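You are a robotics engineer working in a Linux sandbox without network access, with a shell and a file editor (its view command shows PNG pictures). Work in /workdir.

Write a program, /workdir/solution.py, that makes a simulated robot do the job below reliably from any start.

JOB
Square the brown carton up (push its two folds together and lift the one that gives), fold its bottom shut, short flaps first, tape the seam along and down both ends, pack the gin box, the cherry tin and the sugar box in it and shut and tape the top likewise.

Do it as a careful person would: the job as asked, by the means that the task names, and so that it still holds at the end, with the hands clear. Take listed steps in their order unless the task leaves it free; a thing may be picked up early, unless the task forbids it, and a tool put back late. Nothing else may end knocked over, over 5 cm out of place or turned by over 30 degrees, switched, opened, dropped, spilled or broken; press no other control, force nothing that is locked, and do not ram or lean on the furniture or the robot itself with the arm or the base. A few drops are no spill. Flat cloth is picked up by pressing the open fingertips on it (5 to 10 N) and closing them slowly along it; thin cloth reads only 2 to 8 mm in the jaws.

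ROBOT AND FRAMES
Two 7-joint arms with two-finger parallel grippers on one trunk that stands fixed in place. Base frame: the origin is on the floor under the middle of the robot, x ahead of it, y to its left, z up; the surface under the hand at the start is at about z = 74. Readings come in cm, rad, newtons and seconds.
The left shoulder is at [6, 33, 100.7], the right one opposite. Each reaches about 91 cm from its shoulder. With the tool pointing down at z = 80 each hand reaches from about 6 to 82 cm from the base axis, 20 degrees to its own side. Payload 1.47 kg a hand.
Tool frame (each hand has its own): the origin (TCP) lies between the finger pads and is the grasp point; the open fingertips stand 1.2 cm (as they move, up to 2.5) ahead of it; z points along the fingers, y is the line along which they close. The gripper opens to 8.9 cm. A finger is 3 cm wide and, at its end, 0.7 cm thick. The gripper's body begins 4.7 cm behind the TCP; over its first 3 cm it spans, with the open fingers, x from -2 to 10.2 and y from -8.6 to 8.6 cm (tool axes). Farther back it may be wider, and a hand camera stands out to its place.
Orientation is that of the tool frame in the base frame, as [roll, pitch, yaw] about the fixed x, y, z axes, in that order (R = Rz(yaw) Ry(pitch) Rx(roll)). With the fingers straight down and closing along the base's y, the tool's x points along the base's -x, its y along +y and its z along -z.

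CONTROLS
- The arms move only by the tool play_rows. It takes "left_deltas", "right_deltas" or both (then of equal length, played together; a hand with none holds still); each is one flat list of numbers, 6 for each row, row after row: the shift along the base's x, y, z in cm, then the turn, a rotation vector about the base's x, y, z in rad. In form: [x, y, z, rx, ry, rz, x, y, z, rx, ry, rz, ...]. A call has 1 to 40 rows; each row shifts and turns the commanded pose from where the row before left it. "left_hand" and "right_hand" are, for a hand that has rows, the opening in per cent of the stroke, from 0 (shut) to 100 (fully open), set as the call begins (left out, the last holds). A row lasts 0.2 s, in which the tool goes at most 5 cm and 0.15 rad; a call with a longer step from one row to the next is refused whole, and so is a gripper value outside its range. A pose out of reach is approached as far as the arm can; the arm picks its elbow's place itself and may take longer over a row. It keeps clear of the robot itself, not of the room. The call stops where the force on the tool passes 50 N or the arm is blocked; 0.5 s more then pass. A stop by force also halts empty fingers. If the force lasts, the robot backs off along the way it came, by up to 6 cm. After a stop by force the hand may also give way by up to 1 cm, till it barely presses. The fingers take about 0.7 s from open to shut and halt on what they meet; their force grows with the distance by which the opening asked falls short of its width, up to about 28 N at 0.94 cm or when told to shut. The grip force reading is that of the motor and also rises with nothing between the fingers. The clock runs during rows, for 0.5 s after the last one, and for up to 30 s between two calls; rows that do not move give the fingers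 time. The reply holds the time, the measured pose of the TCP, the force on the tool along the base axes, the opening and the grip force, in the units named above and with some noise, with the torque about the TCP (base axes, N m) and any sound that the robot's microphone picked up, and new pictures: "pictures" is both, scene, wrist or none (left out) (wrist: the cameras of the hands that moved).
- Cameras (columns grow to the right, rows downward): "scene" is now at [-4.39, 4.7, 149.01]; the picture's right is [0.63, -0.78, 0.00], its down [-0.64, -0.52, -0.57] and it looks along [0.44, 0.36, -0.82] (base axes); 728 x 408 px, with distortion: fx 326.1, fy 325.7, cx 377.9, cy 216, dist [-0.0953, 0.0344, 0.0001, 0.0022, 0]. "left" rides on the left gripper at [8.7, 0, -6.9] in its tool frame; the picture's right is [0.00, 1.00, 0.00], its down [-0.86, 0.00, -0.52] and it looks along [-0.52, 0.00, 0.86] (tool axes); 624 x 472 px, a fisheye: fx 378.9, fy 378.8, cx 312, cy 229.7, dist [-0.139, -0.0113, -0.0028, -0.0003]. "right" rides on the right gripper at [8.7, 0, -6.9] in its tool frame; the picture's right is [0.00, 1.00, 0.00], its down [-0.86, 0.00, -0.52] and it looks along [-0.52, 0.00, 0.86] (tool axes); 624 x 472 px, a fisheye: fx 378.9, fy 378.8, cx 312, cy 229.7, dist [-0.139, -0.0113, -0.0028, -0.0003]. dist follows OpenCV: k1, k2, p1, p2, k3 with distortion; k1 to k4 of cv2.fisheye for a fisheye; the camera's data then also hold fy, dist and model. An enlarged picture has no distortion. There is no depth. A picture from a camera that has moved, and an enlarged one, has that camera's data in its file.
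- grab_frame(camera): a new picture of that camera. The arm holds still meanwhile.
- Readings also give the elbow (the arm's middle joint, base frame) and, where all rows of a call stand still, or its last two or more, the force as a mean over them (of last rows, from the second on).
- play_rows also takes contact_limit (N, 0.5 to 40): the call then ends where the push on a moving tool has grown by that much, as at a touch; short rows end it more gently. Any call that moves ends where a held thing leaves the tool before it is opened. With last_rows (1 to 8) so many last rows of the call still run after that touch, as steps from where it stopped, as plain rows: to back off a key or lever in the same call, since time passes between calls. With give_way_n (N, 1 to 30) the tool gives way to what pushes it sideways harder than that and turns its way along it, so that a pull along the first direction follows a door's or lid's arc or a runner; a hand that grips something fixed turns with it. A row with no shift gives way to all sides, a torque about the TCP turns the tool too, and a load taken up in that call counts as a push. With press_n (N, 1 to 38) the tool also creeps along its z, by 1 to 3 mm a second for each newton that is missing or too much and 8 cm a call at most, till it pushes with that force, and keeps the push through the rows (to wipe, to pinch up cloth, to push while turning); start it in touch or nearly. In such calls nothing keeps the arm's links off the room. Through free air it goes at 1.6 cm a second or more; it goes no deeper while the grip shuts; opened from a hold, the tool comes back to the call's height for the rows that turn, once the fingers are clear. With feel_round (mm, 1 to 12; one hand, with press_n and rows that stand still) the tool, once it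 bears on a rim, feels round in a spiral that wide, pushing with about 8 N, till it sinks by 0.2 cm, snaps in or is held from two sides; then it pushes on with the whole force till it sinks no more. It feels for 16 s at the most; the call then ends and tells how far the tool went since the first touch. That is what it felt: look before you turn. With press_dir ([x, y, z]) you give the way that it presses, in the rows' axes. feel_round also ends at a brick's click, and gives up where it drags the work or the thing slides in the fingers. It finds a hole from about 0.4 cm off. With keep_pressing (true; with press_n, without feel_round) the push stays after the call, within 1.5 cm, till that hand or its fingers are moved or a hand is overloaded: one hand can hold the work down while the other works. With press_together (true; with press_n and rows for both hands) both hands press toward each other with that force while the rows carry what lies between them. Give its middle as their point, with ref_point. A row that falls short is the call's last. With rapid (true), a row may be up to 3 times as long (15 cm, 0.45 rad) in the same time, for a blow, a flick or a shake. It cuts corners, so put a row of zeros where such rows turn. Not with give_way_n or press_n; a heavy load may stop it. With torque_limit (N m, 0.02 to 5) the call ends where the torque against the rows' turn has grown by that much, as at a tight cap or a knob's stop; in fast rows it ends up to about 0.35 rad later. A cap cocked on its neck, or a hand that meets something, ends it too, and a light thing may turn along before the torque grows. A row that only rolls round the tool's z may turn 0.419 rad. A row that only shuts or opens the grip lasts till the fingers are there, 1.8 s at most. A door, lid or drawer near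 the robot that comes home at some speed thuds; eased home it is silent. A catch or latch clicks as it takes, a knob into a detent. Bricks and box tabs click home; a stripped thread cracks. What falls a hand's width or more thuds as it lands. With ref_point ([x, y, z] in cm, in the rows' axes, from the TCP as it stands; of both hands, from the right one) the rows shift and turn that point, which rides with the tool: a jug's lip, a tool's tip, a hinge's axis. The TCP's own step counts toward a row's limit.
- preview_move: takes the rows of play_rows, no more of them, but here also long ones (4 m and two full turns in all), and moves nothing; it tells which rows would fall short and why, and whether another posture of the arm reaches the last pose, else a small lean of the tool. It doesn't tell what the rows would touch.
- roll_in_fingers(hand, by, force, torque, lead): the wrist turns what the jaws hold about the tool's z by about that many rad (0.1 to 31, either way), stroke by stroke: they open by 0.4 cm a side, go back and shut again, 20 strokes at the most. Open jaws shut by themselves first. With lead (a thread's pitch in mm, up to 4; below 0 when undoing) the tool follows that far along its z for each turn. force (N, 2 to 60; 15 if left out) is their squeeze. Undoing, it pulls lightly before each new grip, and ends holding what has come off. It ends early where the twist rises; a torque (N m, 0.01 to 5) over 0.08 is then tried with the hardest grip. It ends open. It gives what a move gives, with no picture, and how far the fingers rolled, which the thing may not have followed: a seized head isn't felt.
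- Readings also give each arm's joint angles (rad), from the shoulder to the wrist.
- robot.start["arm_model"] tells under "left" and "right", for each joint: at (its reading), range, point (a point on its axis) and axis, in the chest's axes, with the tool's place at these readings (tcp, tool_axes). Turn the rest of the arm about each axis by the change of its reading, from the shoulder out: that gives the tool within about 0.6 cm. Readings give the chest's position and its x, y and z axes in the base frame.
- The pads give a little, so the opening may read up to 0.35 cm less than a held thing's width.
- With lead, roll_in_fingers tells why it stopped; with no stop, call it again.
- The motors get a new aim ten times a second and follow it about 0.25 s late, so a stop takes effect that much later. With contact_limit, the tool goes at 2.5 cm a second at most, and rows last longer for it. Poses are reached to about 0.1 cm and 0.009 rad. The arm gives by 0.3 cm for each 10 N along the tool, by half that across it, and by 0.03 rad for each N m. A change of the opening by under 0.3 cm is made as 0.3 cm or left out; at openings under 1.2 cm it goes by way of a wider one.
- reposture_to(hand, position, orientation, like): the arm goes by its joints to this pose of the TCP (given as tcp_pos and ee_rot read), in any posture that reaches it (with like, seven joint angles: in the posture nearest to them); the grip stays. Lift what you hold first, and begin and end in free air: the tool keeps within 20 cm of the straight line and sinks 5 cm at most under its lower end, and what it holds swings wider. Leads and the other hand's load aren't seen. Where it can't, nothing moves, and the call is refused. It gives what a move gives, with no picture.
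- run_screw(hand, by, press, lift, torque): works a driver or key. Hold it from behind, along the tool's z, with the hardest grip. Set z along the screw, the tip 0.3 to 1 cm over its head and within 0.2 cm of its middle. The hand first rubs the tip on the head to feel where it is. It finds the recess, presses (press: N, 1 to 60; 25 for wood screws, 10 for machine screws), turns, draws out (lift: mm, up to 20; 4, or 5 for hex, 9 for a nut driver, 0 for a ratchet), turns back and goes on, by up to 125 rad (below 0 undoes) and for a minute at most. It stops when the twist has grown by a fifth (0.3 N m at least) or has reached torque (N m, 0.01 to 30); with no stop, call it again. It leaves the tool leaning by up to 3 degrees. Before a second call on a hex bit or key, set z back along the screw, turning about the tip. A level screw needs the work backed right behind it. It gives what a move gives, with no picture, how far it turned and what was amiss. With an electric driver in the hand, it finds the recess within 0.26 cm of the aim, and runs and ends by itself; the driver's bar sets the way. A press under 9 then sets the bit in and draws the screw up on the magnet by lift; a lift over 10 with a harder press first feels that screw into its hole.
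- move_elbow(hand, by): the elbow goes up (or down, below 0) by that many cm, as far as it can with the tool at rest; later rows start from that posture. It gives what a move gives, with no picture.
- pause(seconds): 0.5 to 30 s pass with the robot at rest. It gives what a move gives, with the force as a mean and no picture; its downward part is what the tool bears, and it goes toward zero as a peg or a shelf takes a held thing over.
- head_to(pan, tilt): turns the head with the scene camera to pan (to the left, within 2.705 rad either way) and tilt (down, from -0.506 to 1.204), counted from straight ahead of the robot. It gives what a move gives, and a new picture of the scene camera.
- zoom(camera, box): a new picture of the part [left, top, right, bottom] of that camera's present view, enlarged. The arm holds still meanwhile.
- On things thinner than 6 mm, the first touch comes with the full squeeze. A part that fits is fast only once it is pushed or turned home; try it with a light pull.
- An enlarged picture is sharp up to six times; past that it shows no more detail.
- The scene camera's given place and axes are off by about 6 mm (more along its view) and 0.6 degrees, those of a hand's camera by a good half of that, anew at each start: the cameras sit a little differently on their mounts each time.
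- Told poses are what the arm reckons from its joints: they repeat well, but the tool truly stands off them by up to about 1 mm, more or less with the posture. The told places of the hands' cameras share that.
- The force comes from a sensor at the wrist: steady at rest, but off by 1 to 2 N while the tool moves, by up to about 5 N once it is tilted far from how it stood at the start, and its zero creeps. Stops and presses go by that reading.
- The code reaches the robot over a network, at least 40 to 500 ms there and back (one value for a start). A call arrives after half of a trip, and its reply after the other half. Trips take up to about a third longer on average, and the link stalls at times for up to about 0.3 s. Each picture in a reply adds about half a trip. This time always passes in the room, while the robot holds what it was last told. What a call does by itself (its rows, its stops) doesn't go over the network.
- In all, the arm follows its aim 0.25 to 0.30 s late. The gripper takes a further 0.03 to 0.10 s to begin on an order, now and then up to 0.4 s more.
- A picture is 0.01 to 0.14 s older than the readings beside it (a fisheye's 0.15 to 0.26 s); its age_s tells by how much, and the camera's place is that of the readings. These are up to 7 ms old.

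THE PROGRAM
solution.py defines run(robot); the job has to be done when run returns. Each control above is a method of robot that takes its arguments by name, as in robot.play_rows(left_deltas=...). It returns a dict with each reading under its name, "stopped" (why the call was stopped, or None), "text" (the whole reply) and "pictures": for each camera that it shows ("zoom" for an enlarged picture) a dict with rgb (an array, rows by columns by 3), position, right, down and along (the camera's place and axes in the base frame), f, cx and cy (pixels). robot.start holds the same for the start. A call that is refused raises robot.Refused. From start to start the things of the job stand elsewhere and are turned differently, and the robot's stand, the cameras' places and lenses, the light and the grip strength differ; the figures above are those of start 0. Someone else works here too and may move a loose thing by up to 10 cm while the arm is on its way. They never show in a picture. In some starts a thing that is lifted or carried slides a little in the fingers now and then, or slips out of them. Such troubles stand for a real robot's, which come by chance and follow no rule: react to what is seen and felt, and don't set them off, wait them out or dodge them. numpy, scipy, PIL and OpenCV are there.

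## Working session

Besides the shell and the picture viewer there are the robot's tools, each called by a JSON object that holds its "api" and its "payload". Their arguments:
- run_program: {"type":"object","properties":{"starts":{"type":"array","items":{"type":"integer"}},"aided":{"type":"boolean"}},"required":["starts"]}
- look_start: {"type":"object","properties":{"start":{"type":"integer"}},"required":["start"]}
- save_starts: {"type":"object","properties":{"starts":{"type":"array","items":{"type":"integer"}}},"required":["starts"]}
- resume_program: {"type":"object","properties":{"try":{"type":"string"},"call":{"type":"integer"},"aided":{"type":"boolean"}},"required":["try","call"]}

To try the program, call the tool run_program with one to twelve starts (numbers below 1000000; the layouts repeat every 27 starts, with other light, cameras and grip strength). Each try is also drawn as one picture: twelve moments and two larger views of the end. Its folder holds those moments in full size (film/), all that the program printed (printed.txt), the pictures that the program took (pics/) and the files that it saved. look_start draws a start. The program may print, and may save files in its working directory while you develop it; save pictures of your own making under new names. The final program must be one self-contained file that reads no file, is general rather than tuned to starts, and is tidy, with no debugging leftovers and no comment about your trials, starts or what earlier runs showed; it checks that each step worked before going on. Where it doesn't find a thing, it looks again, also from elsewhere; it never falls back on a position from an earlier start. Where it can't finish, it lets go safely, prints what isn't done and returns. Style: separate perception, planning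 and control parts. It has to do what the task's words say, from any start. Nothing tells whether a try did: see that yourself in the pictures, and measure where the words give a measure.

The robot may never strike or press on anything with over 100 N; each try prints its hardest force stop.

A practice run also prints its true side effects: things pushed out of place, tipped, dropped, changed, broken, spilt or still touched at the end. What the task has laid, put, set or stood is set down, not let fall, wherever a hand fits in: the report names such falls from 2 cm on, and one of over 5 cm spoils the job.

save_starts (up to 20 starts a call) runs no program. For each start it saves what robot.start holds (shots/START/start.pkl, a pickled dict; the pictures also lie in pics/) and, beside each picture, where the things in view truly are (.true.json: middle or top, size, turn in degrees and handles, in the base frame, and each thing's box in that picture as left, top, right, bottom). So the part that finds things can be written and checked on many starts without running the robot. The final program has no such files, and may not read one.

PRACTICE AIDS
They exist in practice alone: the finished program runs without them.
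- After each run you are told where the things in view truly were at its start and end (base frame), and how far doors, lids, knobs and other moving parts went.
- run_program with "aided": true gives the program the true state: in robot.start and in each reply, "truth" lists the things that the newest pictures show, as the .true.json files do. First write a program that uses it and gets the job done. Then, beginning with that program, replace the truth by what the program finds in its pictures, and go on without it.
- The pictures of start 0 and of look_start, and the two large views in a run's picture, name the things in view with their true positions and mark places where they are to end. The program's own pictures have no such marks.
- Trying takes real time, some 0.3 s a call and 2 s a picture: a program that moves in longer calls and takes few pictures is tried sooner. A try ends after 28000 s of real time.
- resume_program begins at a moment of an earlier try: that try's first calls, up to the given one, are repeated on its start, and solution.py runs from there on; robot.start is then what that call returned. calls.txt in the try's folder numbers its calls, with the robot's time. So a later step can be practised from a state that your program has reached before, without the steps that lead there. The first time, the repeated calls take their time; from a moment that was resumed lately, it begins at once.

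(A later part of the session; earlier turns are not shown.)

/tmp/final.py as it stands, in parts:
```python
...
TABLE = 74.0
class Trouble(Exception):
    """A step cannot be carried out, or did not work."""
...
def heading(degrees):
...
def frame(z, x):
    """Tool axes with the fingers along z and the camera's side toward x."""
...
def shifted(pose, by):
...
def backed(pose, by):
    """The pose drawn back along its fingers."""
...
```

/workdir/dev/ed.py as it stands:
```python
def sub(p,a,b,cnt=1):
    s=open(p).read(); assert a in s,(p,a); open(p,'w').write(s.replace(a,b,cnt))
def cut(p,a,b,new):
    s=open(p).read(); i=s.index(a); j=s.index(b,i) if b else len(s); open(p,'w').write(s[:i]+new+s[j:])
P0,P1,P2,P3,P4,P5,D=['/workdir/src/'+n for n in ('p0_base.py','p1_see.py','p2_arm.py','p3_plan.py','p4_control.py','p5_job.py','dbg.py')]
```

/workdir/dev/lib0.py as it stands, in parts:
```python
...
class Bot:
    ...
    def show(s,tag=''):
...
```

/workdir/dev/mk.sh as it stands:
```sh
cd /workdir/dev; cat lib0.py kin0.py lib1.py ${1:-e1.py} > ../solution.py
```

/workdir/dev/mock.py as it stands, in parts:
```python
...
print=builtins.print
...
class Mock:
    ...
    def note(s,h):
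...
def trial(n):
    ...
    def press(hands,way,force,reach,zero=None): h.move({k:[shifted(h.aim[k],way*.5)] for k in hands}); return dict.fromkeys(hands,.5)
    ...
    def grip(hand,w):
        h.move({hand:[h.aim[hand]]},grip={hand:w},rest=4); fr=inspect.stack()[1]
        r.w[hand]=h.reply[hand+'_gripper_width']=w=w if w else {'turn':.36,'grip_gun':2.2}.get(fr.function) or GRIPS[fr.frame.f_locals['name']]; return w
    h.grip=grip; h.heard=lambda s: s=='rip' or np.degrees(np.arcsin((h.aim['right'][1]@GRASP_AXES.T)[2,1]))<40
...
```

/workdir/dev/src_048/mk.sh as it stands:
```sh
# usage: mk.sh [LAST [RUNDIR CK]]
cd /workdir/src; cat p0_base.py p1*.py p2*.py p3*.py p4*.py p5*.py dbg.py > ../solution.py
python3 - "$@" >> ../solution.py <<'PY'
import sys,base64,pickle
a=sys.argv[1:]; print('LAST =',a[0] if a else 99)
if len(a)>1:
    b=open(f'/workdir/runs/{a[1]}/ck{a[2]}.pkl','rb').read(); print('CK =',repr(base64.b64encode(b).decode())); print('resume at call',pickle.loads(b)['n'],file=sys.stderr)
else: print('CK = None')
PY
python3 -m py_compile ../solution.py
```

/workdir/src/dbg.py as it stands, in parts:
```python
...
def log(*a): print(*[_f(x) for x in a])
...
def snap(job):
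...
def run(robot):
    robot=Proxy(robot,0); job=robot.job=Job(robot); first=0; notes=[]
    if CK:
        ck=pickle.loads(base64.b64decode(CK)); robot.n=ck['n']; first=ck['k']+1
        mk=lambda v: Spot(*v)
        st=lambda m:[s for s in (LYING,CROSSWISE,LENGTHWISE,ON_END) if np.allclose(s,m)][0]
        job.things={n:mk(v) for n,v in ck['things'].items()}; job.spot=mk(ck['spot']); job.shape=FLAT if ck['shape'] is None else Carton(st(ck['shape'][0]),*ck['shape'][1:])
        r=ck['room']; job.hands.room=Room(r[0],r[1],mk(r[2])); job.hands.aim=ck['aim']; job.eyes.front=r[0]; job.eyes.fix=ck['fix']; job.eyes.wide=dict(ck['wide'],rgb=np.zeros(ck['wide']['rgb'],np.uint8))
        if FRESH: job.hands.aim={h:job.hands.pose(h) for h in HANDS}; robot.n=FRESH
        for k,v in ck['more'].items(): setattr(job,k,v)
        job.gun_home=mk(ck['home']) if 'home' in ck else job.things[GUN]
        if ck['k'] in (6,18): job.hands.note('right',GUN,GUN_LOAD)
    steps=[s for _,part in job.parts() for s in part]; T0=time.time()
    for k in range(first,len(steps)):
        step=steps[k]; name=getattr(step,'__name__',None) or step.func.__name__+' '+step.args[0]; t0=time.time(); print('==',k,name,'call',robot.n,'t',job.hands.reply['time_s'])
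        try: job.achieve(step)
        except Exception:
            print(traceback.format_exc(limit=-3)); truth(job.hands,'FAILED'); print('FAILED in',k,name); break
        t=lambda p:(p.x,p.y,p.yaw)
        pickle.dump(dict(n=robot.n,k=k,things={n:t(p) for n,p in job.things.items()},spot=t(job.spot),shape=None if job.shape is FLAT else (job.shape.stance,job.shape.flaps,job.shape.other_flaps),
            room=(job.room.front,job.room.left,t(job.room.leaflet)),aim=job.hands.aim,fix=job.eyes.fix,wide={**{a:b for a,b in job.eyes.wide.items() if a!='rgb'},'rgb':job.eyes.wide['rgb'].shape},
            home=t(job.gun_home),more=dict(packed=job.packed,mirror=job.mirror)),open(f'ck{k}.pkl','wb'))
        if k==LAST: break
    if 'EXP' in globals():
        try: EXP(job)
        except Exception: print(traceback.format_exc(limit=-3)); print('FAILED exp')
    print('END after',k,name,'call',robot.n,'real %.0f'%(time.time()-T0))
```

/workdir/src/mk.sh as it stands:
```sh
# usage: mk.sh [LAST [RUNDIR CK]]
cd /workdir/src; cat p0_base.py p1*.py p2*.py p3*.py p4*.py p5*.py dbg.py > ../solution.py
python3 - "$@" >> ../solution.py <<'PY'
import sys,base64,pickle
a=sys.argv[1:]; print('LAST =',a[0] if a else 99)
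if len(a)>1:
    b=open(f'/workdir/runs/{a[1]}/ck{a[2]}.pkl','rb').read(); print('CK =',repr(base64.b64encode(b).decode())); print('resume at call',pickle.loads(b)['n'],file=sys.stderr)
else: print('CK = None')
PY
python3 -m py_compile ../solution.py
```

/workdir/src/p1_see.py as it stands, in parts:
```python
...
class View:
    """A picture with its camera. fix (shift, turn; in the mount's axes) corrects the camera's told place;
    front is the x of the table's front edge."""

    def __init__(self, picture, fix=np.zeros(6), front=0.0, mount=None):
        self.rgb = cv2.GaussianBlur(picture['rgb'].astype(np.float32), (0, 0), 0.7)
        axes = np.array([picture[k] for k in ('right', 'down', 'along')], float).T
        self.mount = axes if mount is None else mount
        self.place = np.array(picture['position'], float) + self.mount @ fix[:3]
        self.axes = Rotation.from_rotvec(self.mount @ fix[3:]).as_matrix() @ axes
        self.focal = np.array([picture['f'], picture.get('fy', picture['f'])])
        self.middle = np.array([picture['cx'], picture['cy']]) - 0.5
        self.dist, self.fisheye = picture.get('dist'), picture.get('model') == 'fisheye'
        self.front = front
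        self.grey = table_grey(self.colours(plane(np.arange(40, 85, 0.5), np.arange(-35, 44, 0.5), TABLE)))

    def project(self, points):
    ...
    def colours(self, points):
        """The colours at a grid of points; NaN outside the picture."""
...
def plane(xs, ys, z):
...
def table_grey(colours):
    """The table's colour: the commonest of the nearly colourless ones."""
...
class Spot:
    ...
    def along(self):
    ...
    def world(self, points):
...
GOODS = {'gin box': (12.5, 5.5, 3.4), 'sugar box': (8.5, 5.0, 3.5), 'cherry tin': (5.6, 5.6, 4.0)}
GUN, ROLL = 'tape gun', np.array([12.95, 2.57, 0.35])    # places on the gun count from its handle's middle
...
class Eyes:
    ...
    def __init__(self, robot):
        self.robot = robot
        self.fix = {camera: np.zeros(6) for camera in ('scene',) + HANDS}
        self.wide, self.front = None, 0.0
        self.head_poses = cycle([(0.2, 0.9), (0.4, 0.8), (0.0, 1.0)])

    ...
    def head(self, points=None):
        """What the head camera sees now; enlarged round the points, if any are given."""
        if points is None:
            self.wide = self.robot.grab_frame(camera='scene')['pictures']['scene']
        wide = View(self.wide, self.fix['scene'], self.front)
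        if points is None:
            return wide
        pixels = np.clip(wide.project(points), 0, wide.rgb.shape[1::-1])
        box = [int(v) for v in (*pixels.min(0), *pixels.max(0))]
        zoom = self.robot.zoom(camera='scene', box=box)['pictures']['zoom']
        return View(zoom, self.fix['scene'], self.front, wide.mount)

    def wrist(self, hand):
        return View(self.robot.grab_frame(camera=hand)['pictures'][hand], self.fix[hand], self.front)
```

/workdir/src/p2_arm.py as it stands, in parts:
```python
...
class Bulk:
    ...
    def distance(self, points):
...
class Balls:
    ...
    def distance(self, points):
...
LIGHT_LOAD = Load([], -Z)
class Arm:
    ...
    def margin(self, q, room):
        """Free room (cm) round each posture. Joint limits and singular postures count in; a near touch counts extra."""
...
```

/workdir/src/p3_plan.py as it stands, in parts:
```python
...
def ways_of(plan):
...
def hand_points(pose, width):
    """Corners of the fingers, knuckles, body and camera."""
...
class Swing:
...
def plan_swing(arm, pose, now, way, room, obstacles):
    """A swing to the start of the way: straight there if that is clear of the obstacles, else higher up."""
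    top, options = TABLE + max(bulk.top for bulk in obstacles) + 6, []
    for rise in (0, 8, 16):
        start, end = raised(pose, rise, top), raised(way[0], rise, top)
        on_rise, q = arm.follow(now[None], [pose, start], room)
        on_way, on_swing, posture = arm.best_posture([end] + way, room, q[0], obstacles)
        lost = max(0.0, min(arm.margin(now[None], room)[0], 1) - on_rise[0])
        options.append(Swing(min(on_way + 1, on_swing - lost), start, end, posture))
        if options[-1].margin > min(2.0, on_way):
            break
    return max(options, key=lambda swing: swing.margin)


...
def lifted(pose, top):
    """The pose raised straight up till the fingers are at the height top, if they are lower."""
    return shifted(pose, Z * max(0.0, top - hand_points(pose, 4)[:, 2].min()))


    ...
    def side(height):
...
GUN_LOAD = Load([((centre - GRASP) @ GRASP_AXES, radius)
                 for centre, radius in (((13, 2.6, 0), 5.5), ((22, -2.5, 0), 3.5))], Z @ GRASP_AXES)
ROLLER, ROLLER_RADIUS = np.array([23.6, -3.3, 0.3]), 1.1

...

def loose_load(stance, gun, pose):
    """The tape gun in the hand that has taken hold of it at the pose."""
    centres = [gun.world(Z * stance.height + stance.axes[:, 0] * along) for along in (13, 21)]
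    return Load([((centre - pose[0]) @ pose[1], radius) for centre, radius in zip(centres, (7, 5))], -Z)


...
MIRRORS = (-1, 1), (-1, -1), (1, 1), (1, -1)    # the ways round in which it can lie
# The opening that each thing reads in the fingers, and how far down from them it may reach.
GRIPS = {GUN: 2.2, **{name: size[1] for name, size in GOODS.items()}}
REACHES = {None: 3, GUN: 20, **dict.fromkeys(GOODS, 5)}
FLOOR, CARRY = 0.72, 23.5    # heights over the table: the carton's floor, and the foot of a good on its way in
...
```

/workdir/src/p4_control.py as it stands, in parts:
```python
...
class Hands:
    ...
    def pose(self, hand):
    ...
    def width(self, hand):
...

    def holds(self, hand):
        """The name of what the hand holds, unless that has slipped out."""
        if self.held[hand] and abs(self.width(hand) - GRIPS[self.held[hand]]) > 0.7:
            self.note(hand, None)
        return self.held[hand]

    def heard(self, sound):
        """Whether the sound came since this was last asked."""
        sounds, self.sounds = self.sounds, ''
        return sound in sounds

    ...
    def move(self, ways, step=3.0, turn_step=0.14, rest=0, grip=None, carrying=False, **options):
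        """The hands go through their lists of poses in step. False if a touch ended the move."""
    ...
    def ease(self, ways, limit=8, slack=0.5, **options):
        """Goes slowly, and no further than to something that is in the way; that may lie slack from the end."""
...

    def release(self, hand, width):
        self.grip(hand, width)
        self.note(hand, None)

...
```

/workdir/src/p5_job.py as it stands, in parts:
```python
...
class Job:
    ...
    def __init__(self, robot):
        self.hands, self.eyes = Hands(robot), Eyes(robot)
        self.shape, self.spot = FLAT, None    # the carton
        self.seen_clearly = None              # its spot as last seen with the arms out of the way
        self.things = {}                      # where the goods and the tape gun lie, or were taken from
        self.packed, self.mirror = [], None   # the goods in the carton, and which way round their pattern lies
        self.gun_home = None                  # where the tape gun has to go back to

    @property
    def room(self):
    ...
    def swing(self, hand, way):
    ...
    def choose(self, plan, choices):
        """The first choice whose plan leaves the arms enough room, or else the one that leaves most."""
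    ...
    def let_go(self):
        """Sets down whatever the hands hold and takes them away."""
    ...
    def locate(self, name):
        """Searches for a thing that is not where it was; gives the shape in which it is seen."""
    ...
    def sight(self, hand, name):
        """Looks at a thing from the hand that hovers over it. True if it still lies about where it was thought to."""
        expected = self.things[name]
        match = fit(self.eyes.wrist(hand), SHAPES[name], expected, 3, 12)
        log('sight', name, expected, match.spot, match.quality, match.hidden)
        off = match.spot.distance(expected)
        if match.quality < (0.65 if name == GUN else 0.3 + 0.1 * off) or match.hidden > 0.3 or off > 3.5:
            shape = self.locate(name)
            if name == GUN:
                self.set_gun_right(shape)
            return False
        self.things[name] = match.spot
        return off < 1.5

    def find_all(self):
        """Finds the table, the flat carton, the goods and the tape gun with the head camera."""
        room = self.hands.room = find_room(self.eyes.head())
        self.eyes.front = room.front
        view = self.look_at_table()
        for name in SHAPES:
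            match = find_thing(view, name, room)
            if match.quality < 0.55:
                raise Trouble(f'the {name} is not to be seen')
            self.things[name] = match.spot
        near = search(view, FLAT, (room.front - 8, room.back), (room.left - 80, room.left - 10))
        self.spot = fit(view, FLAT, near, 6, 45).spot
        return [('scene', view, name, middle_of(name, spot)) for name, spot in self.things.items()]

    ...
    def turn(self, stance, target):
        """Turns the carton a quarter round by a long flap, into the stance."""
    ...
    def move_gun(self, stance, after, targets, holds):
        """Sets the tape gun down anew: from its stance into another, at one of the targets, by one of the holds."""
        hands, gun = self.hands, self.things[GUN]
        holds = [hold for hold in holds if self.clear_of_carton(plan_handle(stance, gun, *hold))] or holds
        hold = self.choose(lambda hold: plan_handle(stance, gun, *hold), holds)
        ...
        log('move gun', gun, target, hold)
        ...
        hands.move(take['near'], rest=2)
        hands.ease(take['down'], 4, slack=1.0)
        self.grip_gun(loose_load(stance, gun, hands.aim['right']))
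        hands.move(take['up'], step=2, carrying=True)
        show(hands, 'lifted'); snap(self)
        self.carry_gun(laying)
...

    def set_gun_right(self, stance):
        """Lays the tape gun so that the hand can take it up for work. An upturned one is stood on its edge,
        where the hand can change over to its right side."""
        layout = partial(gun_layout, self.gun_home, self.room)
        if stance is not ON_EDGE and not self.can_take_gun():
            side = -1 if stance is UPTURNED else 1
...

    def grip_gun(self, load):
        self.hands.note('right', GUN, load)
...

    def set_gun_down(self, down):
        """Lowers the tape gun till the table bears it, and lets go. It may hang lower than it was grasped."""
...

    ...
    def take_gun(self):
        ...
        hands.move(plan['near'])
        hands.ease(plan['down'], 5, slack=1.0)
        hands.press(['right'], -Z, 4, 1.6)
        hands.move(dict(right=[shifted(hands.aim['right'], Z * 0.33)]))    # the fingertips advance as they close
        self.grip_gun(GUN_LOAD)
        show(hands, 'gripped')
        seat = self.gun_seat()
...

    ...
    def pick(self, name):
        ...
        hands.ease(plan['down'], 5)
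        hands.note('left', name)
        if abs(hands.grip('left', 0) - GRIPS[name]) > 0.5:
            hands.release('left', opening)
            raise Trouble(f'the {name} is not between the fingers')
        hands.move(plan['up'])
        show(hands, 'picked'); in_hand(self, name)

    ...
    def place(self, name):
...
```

```bash
cd /workdir; cat > /tmp/e3.py <<'EOF'
exec(open('/workdir/dev/ed.py').read())
# --- table grey from the table's own extent
sub(P1,'''    front is the x of the table's front edge."""

    def __init__(self, picture, fix=np.zeros(6), front=0.0, mount=None):''','''    edges are the x of the table's front edge and the y of its left one."""

    def __init__(self, picture, fix, edges, mount=None):''')
sub(P1,"""        self.front = front
        self.grey = table_grey(self.colours(plane(np.arange(40, 85, 0.5), np.arange(-35, 44, 0.5), TABLE)))
""","""        self.front, left = edges
        table = plane(self.front + np.arange(2, 47, 0.5), left - np.arange(2, 81, 0.5), TABLE)
        self.grey = table_grey(self.colours(table))
""")
sub(P1,"        self.wide, self.front = None, 0.0\n","        self.wide, self.edges = None, (38.0, 46.0)    # till the table has been found\n")
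sub(P1,"View(self.wide, self.fix['scene'], self.front)","View(self.wide, self.fix['scene'], self.edges)")
sub(P1,"self.fix['scene'], self.front, wide.mount)","self.fix['scene'], self.edges, wide.mount)")
sub(P1,"self.fix[hand], self.front)","self.fix[hand], self.edges)")
sub(P5,"self.eyes.front = room.front","self.eyes.edges = room.front, room.left")
sub(D,"job.eyes.front=r[0]","job.eyes.edges=r[:2]")
# --- far-out lifts
sub(P3,"""        lost = max(0.0, min(arm.margin(now[None], room)[0], 1) - on_rise[0])
""","""        lost = max(0.0, min(arm.margin(now[None], room)[0], 1) - on_rise[0]) if rise else 0.0
""")
sub(P3,'''    """The pose raised straight up till the fingers are at the height top, if they are lower."""
    return shifted(pose, Z * max(0.0, top - hand_points(pose, 4)[:, 2].min()))
''','''    """The pose raised till the fingers are at the height top: straight up, unless it is near the end of its reach."""
    rise = max(0.0, top - hand_points(pose, 4)[:, 2].min())
    return shifted(pose, (Z - X * np.interp(pose[0][0], (68, 76), (0, 0.7))) * rise)
''')
# --- tape: the roller's place across the gun
sub(P3,"ROLLER, ROLLER_RADIUS = np.array([23.6, -3.3, 0.3]), 1.1","ROLLER, ROLLER_RADIUS = np.array([23.6, -3.3, -0.25]), 1.1    # once the gun has settled in the fingers")
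# --- grips as ranges
sub(P3,"""# The opening that each thing reads in the fingers, and how far down from them it may reach.
GRIPS = {GUN: 2.2, **{name: size[1] for name, size in GOODS.items()}}
""","""# The openings that each thing may read in the fingers (a good also on its side), and how far down it may reach.
GRIPS = {GUN: (1.9, 2.5), **{name: (height - 0.5, width + 0.5) for name, (_, width, height) in GOODS.items()}}
""")
cut(P4,"    def holds(self, hand):","    def heard(",'''    def fits(self, hand, name, slack=0.0):
        least, most = GRIPS[name]
        return least - slack < self.width(hand) < most + slack

    def holds(self, hand):
        """The name of what the hand holds, unless that has slipped out."""
        if self.held[hand] and not self.fits(hand, self.held[hand], 0.4):
            self.note(hand, None)
        return self.held[hand]

''')
sub(P4,"""    def release(self, hand, width):""",'''    def take(self, hand, name, load=LIGHT_LOAD):
        """Shuts the fingers on the named thing; opens them again if it is not between them."""
        opening = self.width(hand)
        self.note(hand, name, load)
        self.grip(hand, 0)
        if not self.fits(hand, name):
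            log('missed with', self.width(hand))
            self.release(hand, opening)
            raise Trouble(f'the {name} is not between the fingers')

    def release(self, hand, width):''')
cut(P5,"    def grip_gun(self, load):","    def set_gun_down(","")
sub(P5,"""        hands.note('left', name)
        if abs(hands.grip('left', 0) - GRIPS[name]) > 0.5:
            hands.release('left', opening)
            raise Trouble(f'the {name} is not between the fingers')
""","""        hands.take('left', name)
""")
sub(P5,"""        hands.ease(take['down'], 4, slack=1.0)
        self.grip_gun(loose_load(stance, gun, hands.aim['right']))
""","""        self.gun_missed = True
        hands.ease(take['down'], 4, slack=1.0)
        hands.take('right', GUN, loose_load(stance, gun, hands.aim['right']))
        self.gun_missed = False
""")
sub(P5,"""        hands.ease(plan['down'], 5, slack=1.0)
        hands.press(['right'], -Z, 4, 1.6)
""","""        self.gun_missed = True
        hands.ease(plan['down'], 5, slack=1.0)
        hands.press(['right'], -Z, 4, 1.6)
""")
sub(P5,"""        self.grip_gun(GUN_LOAD)
""","""        hands.take('right', GUN, GUN_LOAD)
        self.gun_missed = False
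""")
sub(P5,"""        self.gun_home = None                  # where the tape gun has to go back to
""","""        self.seen_twice = None                # the spot of one of them that a second search has borne out
        self.gun_home = None                  # where the tape gun has to go back to
        self.gun_missed = False               # whether the last try to take hold of it failed
""")
sub(P5,"""        self.packed, self.mirror = [], None   # the goods in the carton, and which way round their pattern lies
        self.seen_twice = None                # the spot of one of them that a second search has borne out
""","""        self.seen_twice = None                # the spot of one of them that a second search has borne out
        self.packed, self.mirror = [], None   # the goods in the carton, and which way round their pattern lies
""")
cut(P5,"        off = match.spot.distance(expected)\n        if match.quality <","    def find_all(",'''        off, trusted = match.spot.distance(expected), expected is self.seen_twice
        self.seen_twice = None
        if match.quality > (0.7 if name == GUN else 0.3 + 0.1 * off) and match.hidden < 0.3 and off < 3.5:
            self.things[name] = match.spot
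            return off < 1.5
        if trusted:
            return True
        shape = self.locate(name)
        if self.things[name].distance(expected) < 0.7:
            self.seen_twice = self.things[name]
        if name == GUN:
            self.set_gun_right(shape)
        return False

''')
sub(P5,'''    def set_gun_right(self, stance):
        """Lays the tape gun so that the hand can take it up for work. An upturned one is stood on its edge,
        where the hand can change over to its right side."""
        layout = partial(gun_layout, self.gun_home, self.room)
''','''    def tug_gun(self):
        """Pulls the tape gun out into the open and lets it lie flat, for it may be leaning on something."""
        hands, gun = self.hands, self.things[GUN]
        hold = self.choose(lambda hold: plan_tug(gun, self.gun_home, *hold), [(0, 180), (25, 0), (45, 0)])
        plan = plan_tug(gun, self.gun_home, *hold)
        log('tug', gun, hold)
        self.swing('right', ways_of(plan)['right'])
        hands.move(plan['over'], grip=dict(right=6))
        hands.move(plan['down'], contact_limit=4)
        hands.grip('right', 0)
        show(hands, 'tug'); snap(self)
        hands.move(plan['pull'], contact_limit=15, carrying=True)
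        if hands.width('right') > GRIPS[GUN][1]:
            hands.move(plan['topple'], contact_limit=15, carrying=True)
        show(hands, 'tugged'); snap(self)
        hands.grip('right', 6)
        hands.move(dict(right=[backed(hands.aim['right'], 10)]))
        snap(self)

    def set_gun_right(self, stance):
        """Lays the tape gun so that the hand can take it up for work. An upturned one is stood on its edge,
        where the hand can change over to its right side."""
        layout = partial(gun_layout, self.gun_home, self.room)
        if self.gun_missed:
            self.gun_missed = False
            self.tug_gun()
            stance = self.locate(GUN)
''')
sub(P3,"""def loose_load(""",'''def plan_tug(gun, home, pitch, camera):
    """The right hand takes hold of the tape gun's handle, however that is rolled, and pulls the roll toward
    the free side of its own place. If the gun stands on a narrow side, the hand then topples it."""
    way = home.world((13, 5, 0)) - gun.world((13, 0, 0))
    tool = turn(gun.across, -pitch) @ frame(-Z, heading(gun.yaw + camera))
    down = gun.world((-1, 0, 3.4)), tool
    pulled = shifted(down, way * min(1, 9 / np.linalg.norm(way)) + Z * 0.4)
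    stages = dict(over=[shifted(backed(down, 9), Z * 9), backed(down, 9)], down=[down], pull=[pulled],
                  topple=[(pulled[0] + Z * 1.5, turn(gun.along, 40 * np.sign(gun.along[0])) @ tool)])
    return {name: dict(right=way) for name, way in stages.items()}


def loose_load(''')
sub(D,"print('FAILED in',k,name); break","print('FAILED in',k,name); job.let_go(); break")
EOF
python3 /tmp/e3.py; sed -i "s/'grip_gun':2.2/'take':2.2 if hand=='right' else GOODS[fr.frame.f_locals['name']][1] if 'name' in fr.frame.f_locals else 0/" dev/mock.py; sed -n 88,98p dev/mock.py; sh src/mk.sh; grep -n "GRIPS" src/*.py
```

```text
        return True
    job.sight=sight; S.share_seen=lambda *a:1; job.eyes.wrist=lambda h:None
    h.forces=lambda:dict.fromkeys(HANDS,np.zeros(3)); h.force=lambda k:np.array([0,20*SIDES[k],20.])
    def press(hands,way,force,reach,zero=None): h.move({k:[shifted(h.aim[k],way*.5)] for k in hands}); return dict.fromkeys(hands,.5)
    h.press=press; Roller.climb=Roller.run; Roller.adjust=lambda s,m:(s.run([m]),True)[1]
    def grip(hand,w):
        h.move({hand:[h.aim[hand]]},grip={hand:w},rest=4); fr=inspect.stack()[1]
        r.w[hand]=h.reply[hand+'_gripper_width']=w=w if w else {'turn':.36,'take':2.2 if hand=='right' else GOODS[fr.frame.f_locals['name']][1] if 'name' in fr.frame.f_locals else 0}.get(fr.function) or GRIPS[fr.frame.f_locals['name']]; return w
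    h.grip=grip; h.heard=lambda s: s=='rip' or np.degrees(np.arcsin((h.aim['right'][1]@GRASP_AXES.T)[2,1]))<40
    od=job.drag
    def drag(name,t): print('   drag',name,S._f(job.things[name]),S._f(t)); od(name,t)
src/p3_plan.py:429:GRIPS = {GUN: (1.9, 2.5), **{name: (height - 0.5, width + 0.5) for name, (_, width, height) in GOODS.items()}}
src/p4_control.py:44:        least, most = GRIPS[name]
src/p5_job.py:465:        if hands.width('right') > GRIPS[GUN][1]:
```

```bash
cd /workdir; ls; ls src dev; wc -l src/*.py; cat src/p6_run.py; cat src/mk.sh
```

```text
__pycache__
dev
pics
runs
shots
solution.py
src
start0
dev:
e1.py
ed.py
edge.py
edge2.py
exp1.py
exp_flip.py
kin0.py
layouts.pkl
lib0.py
lib1.py
mk.sh
mock.py
mockall.sh
mont.py
p.sh
pk.py
pk2.py
q.sh
rolls.py
rolls2.py
rooms.pkl
show.sh
slips.py
slips2.py
src_048
v.py

src:
dbg.py
final.py
mk.sh
p0_base.py
p1_see.py
p2_arm.py
p3_plan.py
p4_control.py
p5_job.py
p6_run.py
   122 src/dbg.py
    28 src/final.py
    90 src/p0_base.py
   455 src/p1_see.py
   185 src/p2_arm.py
   513 src/p3_plan.py
   237 src/p4_control.py
   774 src/p5_job.py
    14 src/p6_run.py
  2418 total

def run(robot):
    job = Job(robot)
    parts = job.parts()
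    for done, (_, steps) in enumerate(parts):
        try:
            for step in steps:
                job.achieve(step)
        except Exception as trouble:
            print(f'Giving up: {trouble}.')
            job.let_go()
            print('Not done:', '; '.join(name for name, _ in parts[done:]))
            return
    print('The carton is packed, and taped at its bottom and its top.')
# usage: mk.sh [LAST [RUNDIR CK]]
cd /workdir/src; cat p0_base.py p1*.py p2*.py p3*.py p4*.py p5*.py dbg.py > ../solution.py
python3 - "$@" >> ../solution.py <<'PY'
import sys,base64,pickle
a=sys.argv[1:]; print('LAST =',a[0] if a else 99)
if len(a)>1:
    b=open(f'/workdir/runs/{a[1]}/ck{a[2]}.pkl','rb').read(); print('CK =',repr(base64.b64encode(b).decode())); print('resume at call',pickle.loads(b)['n'],file=sys.stderr)
else: print('CK = None')
PY
python3 -m py_compile ../solution.py
```

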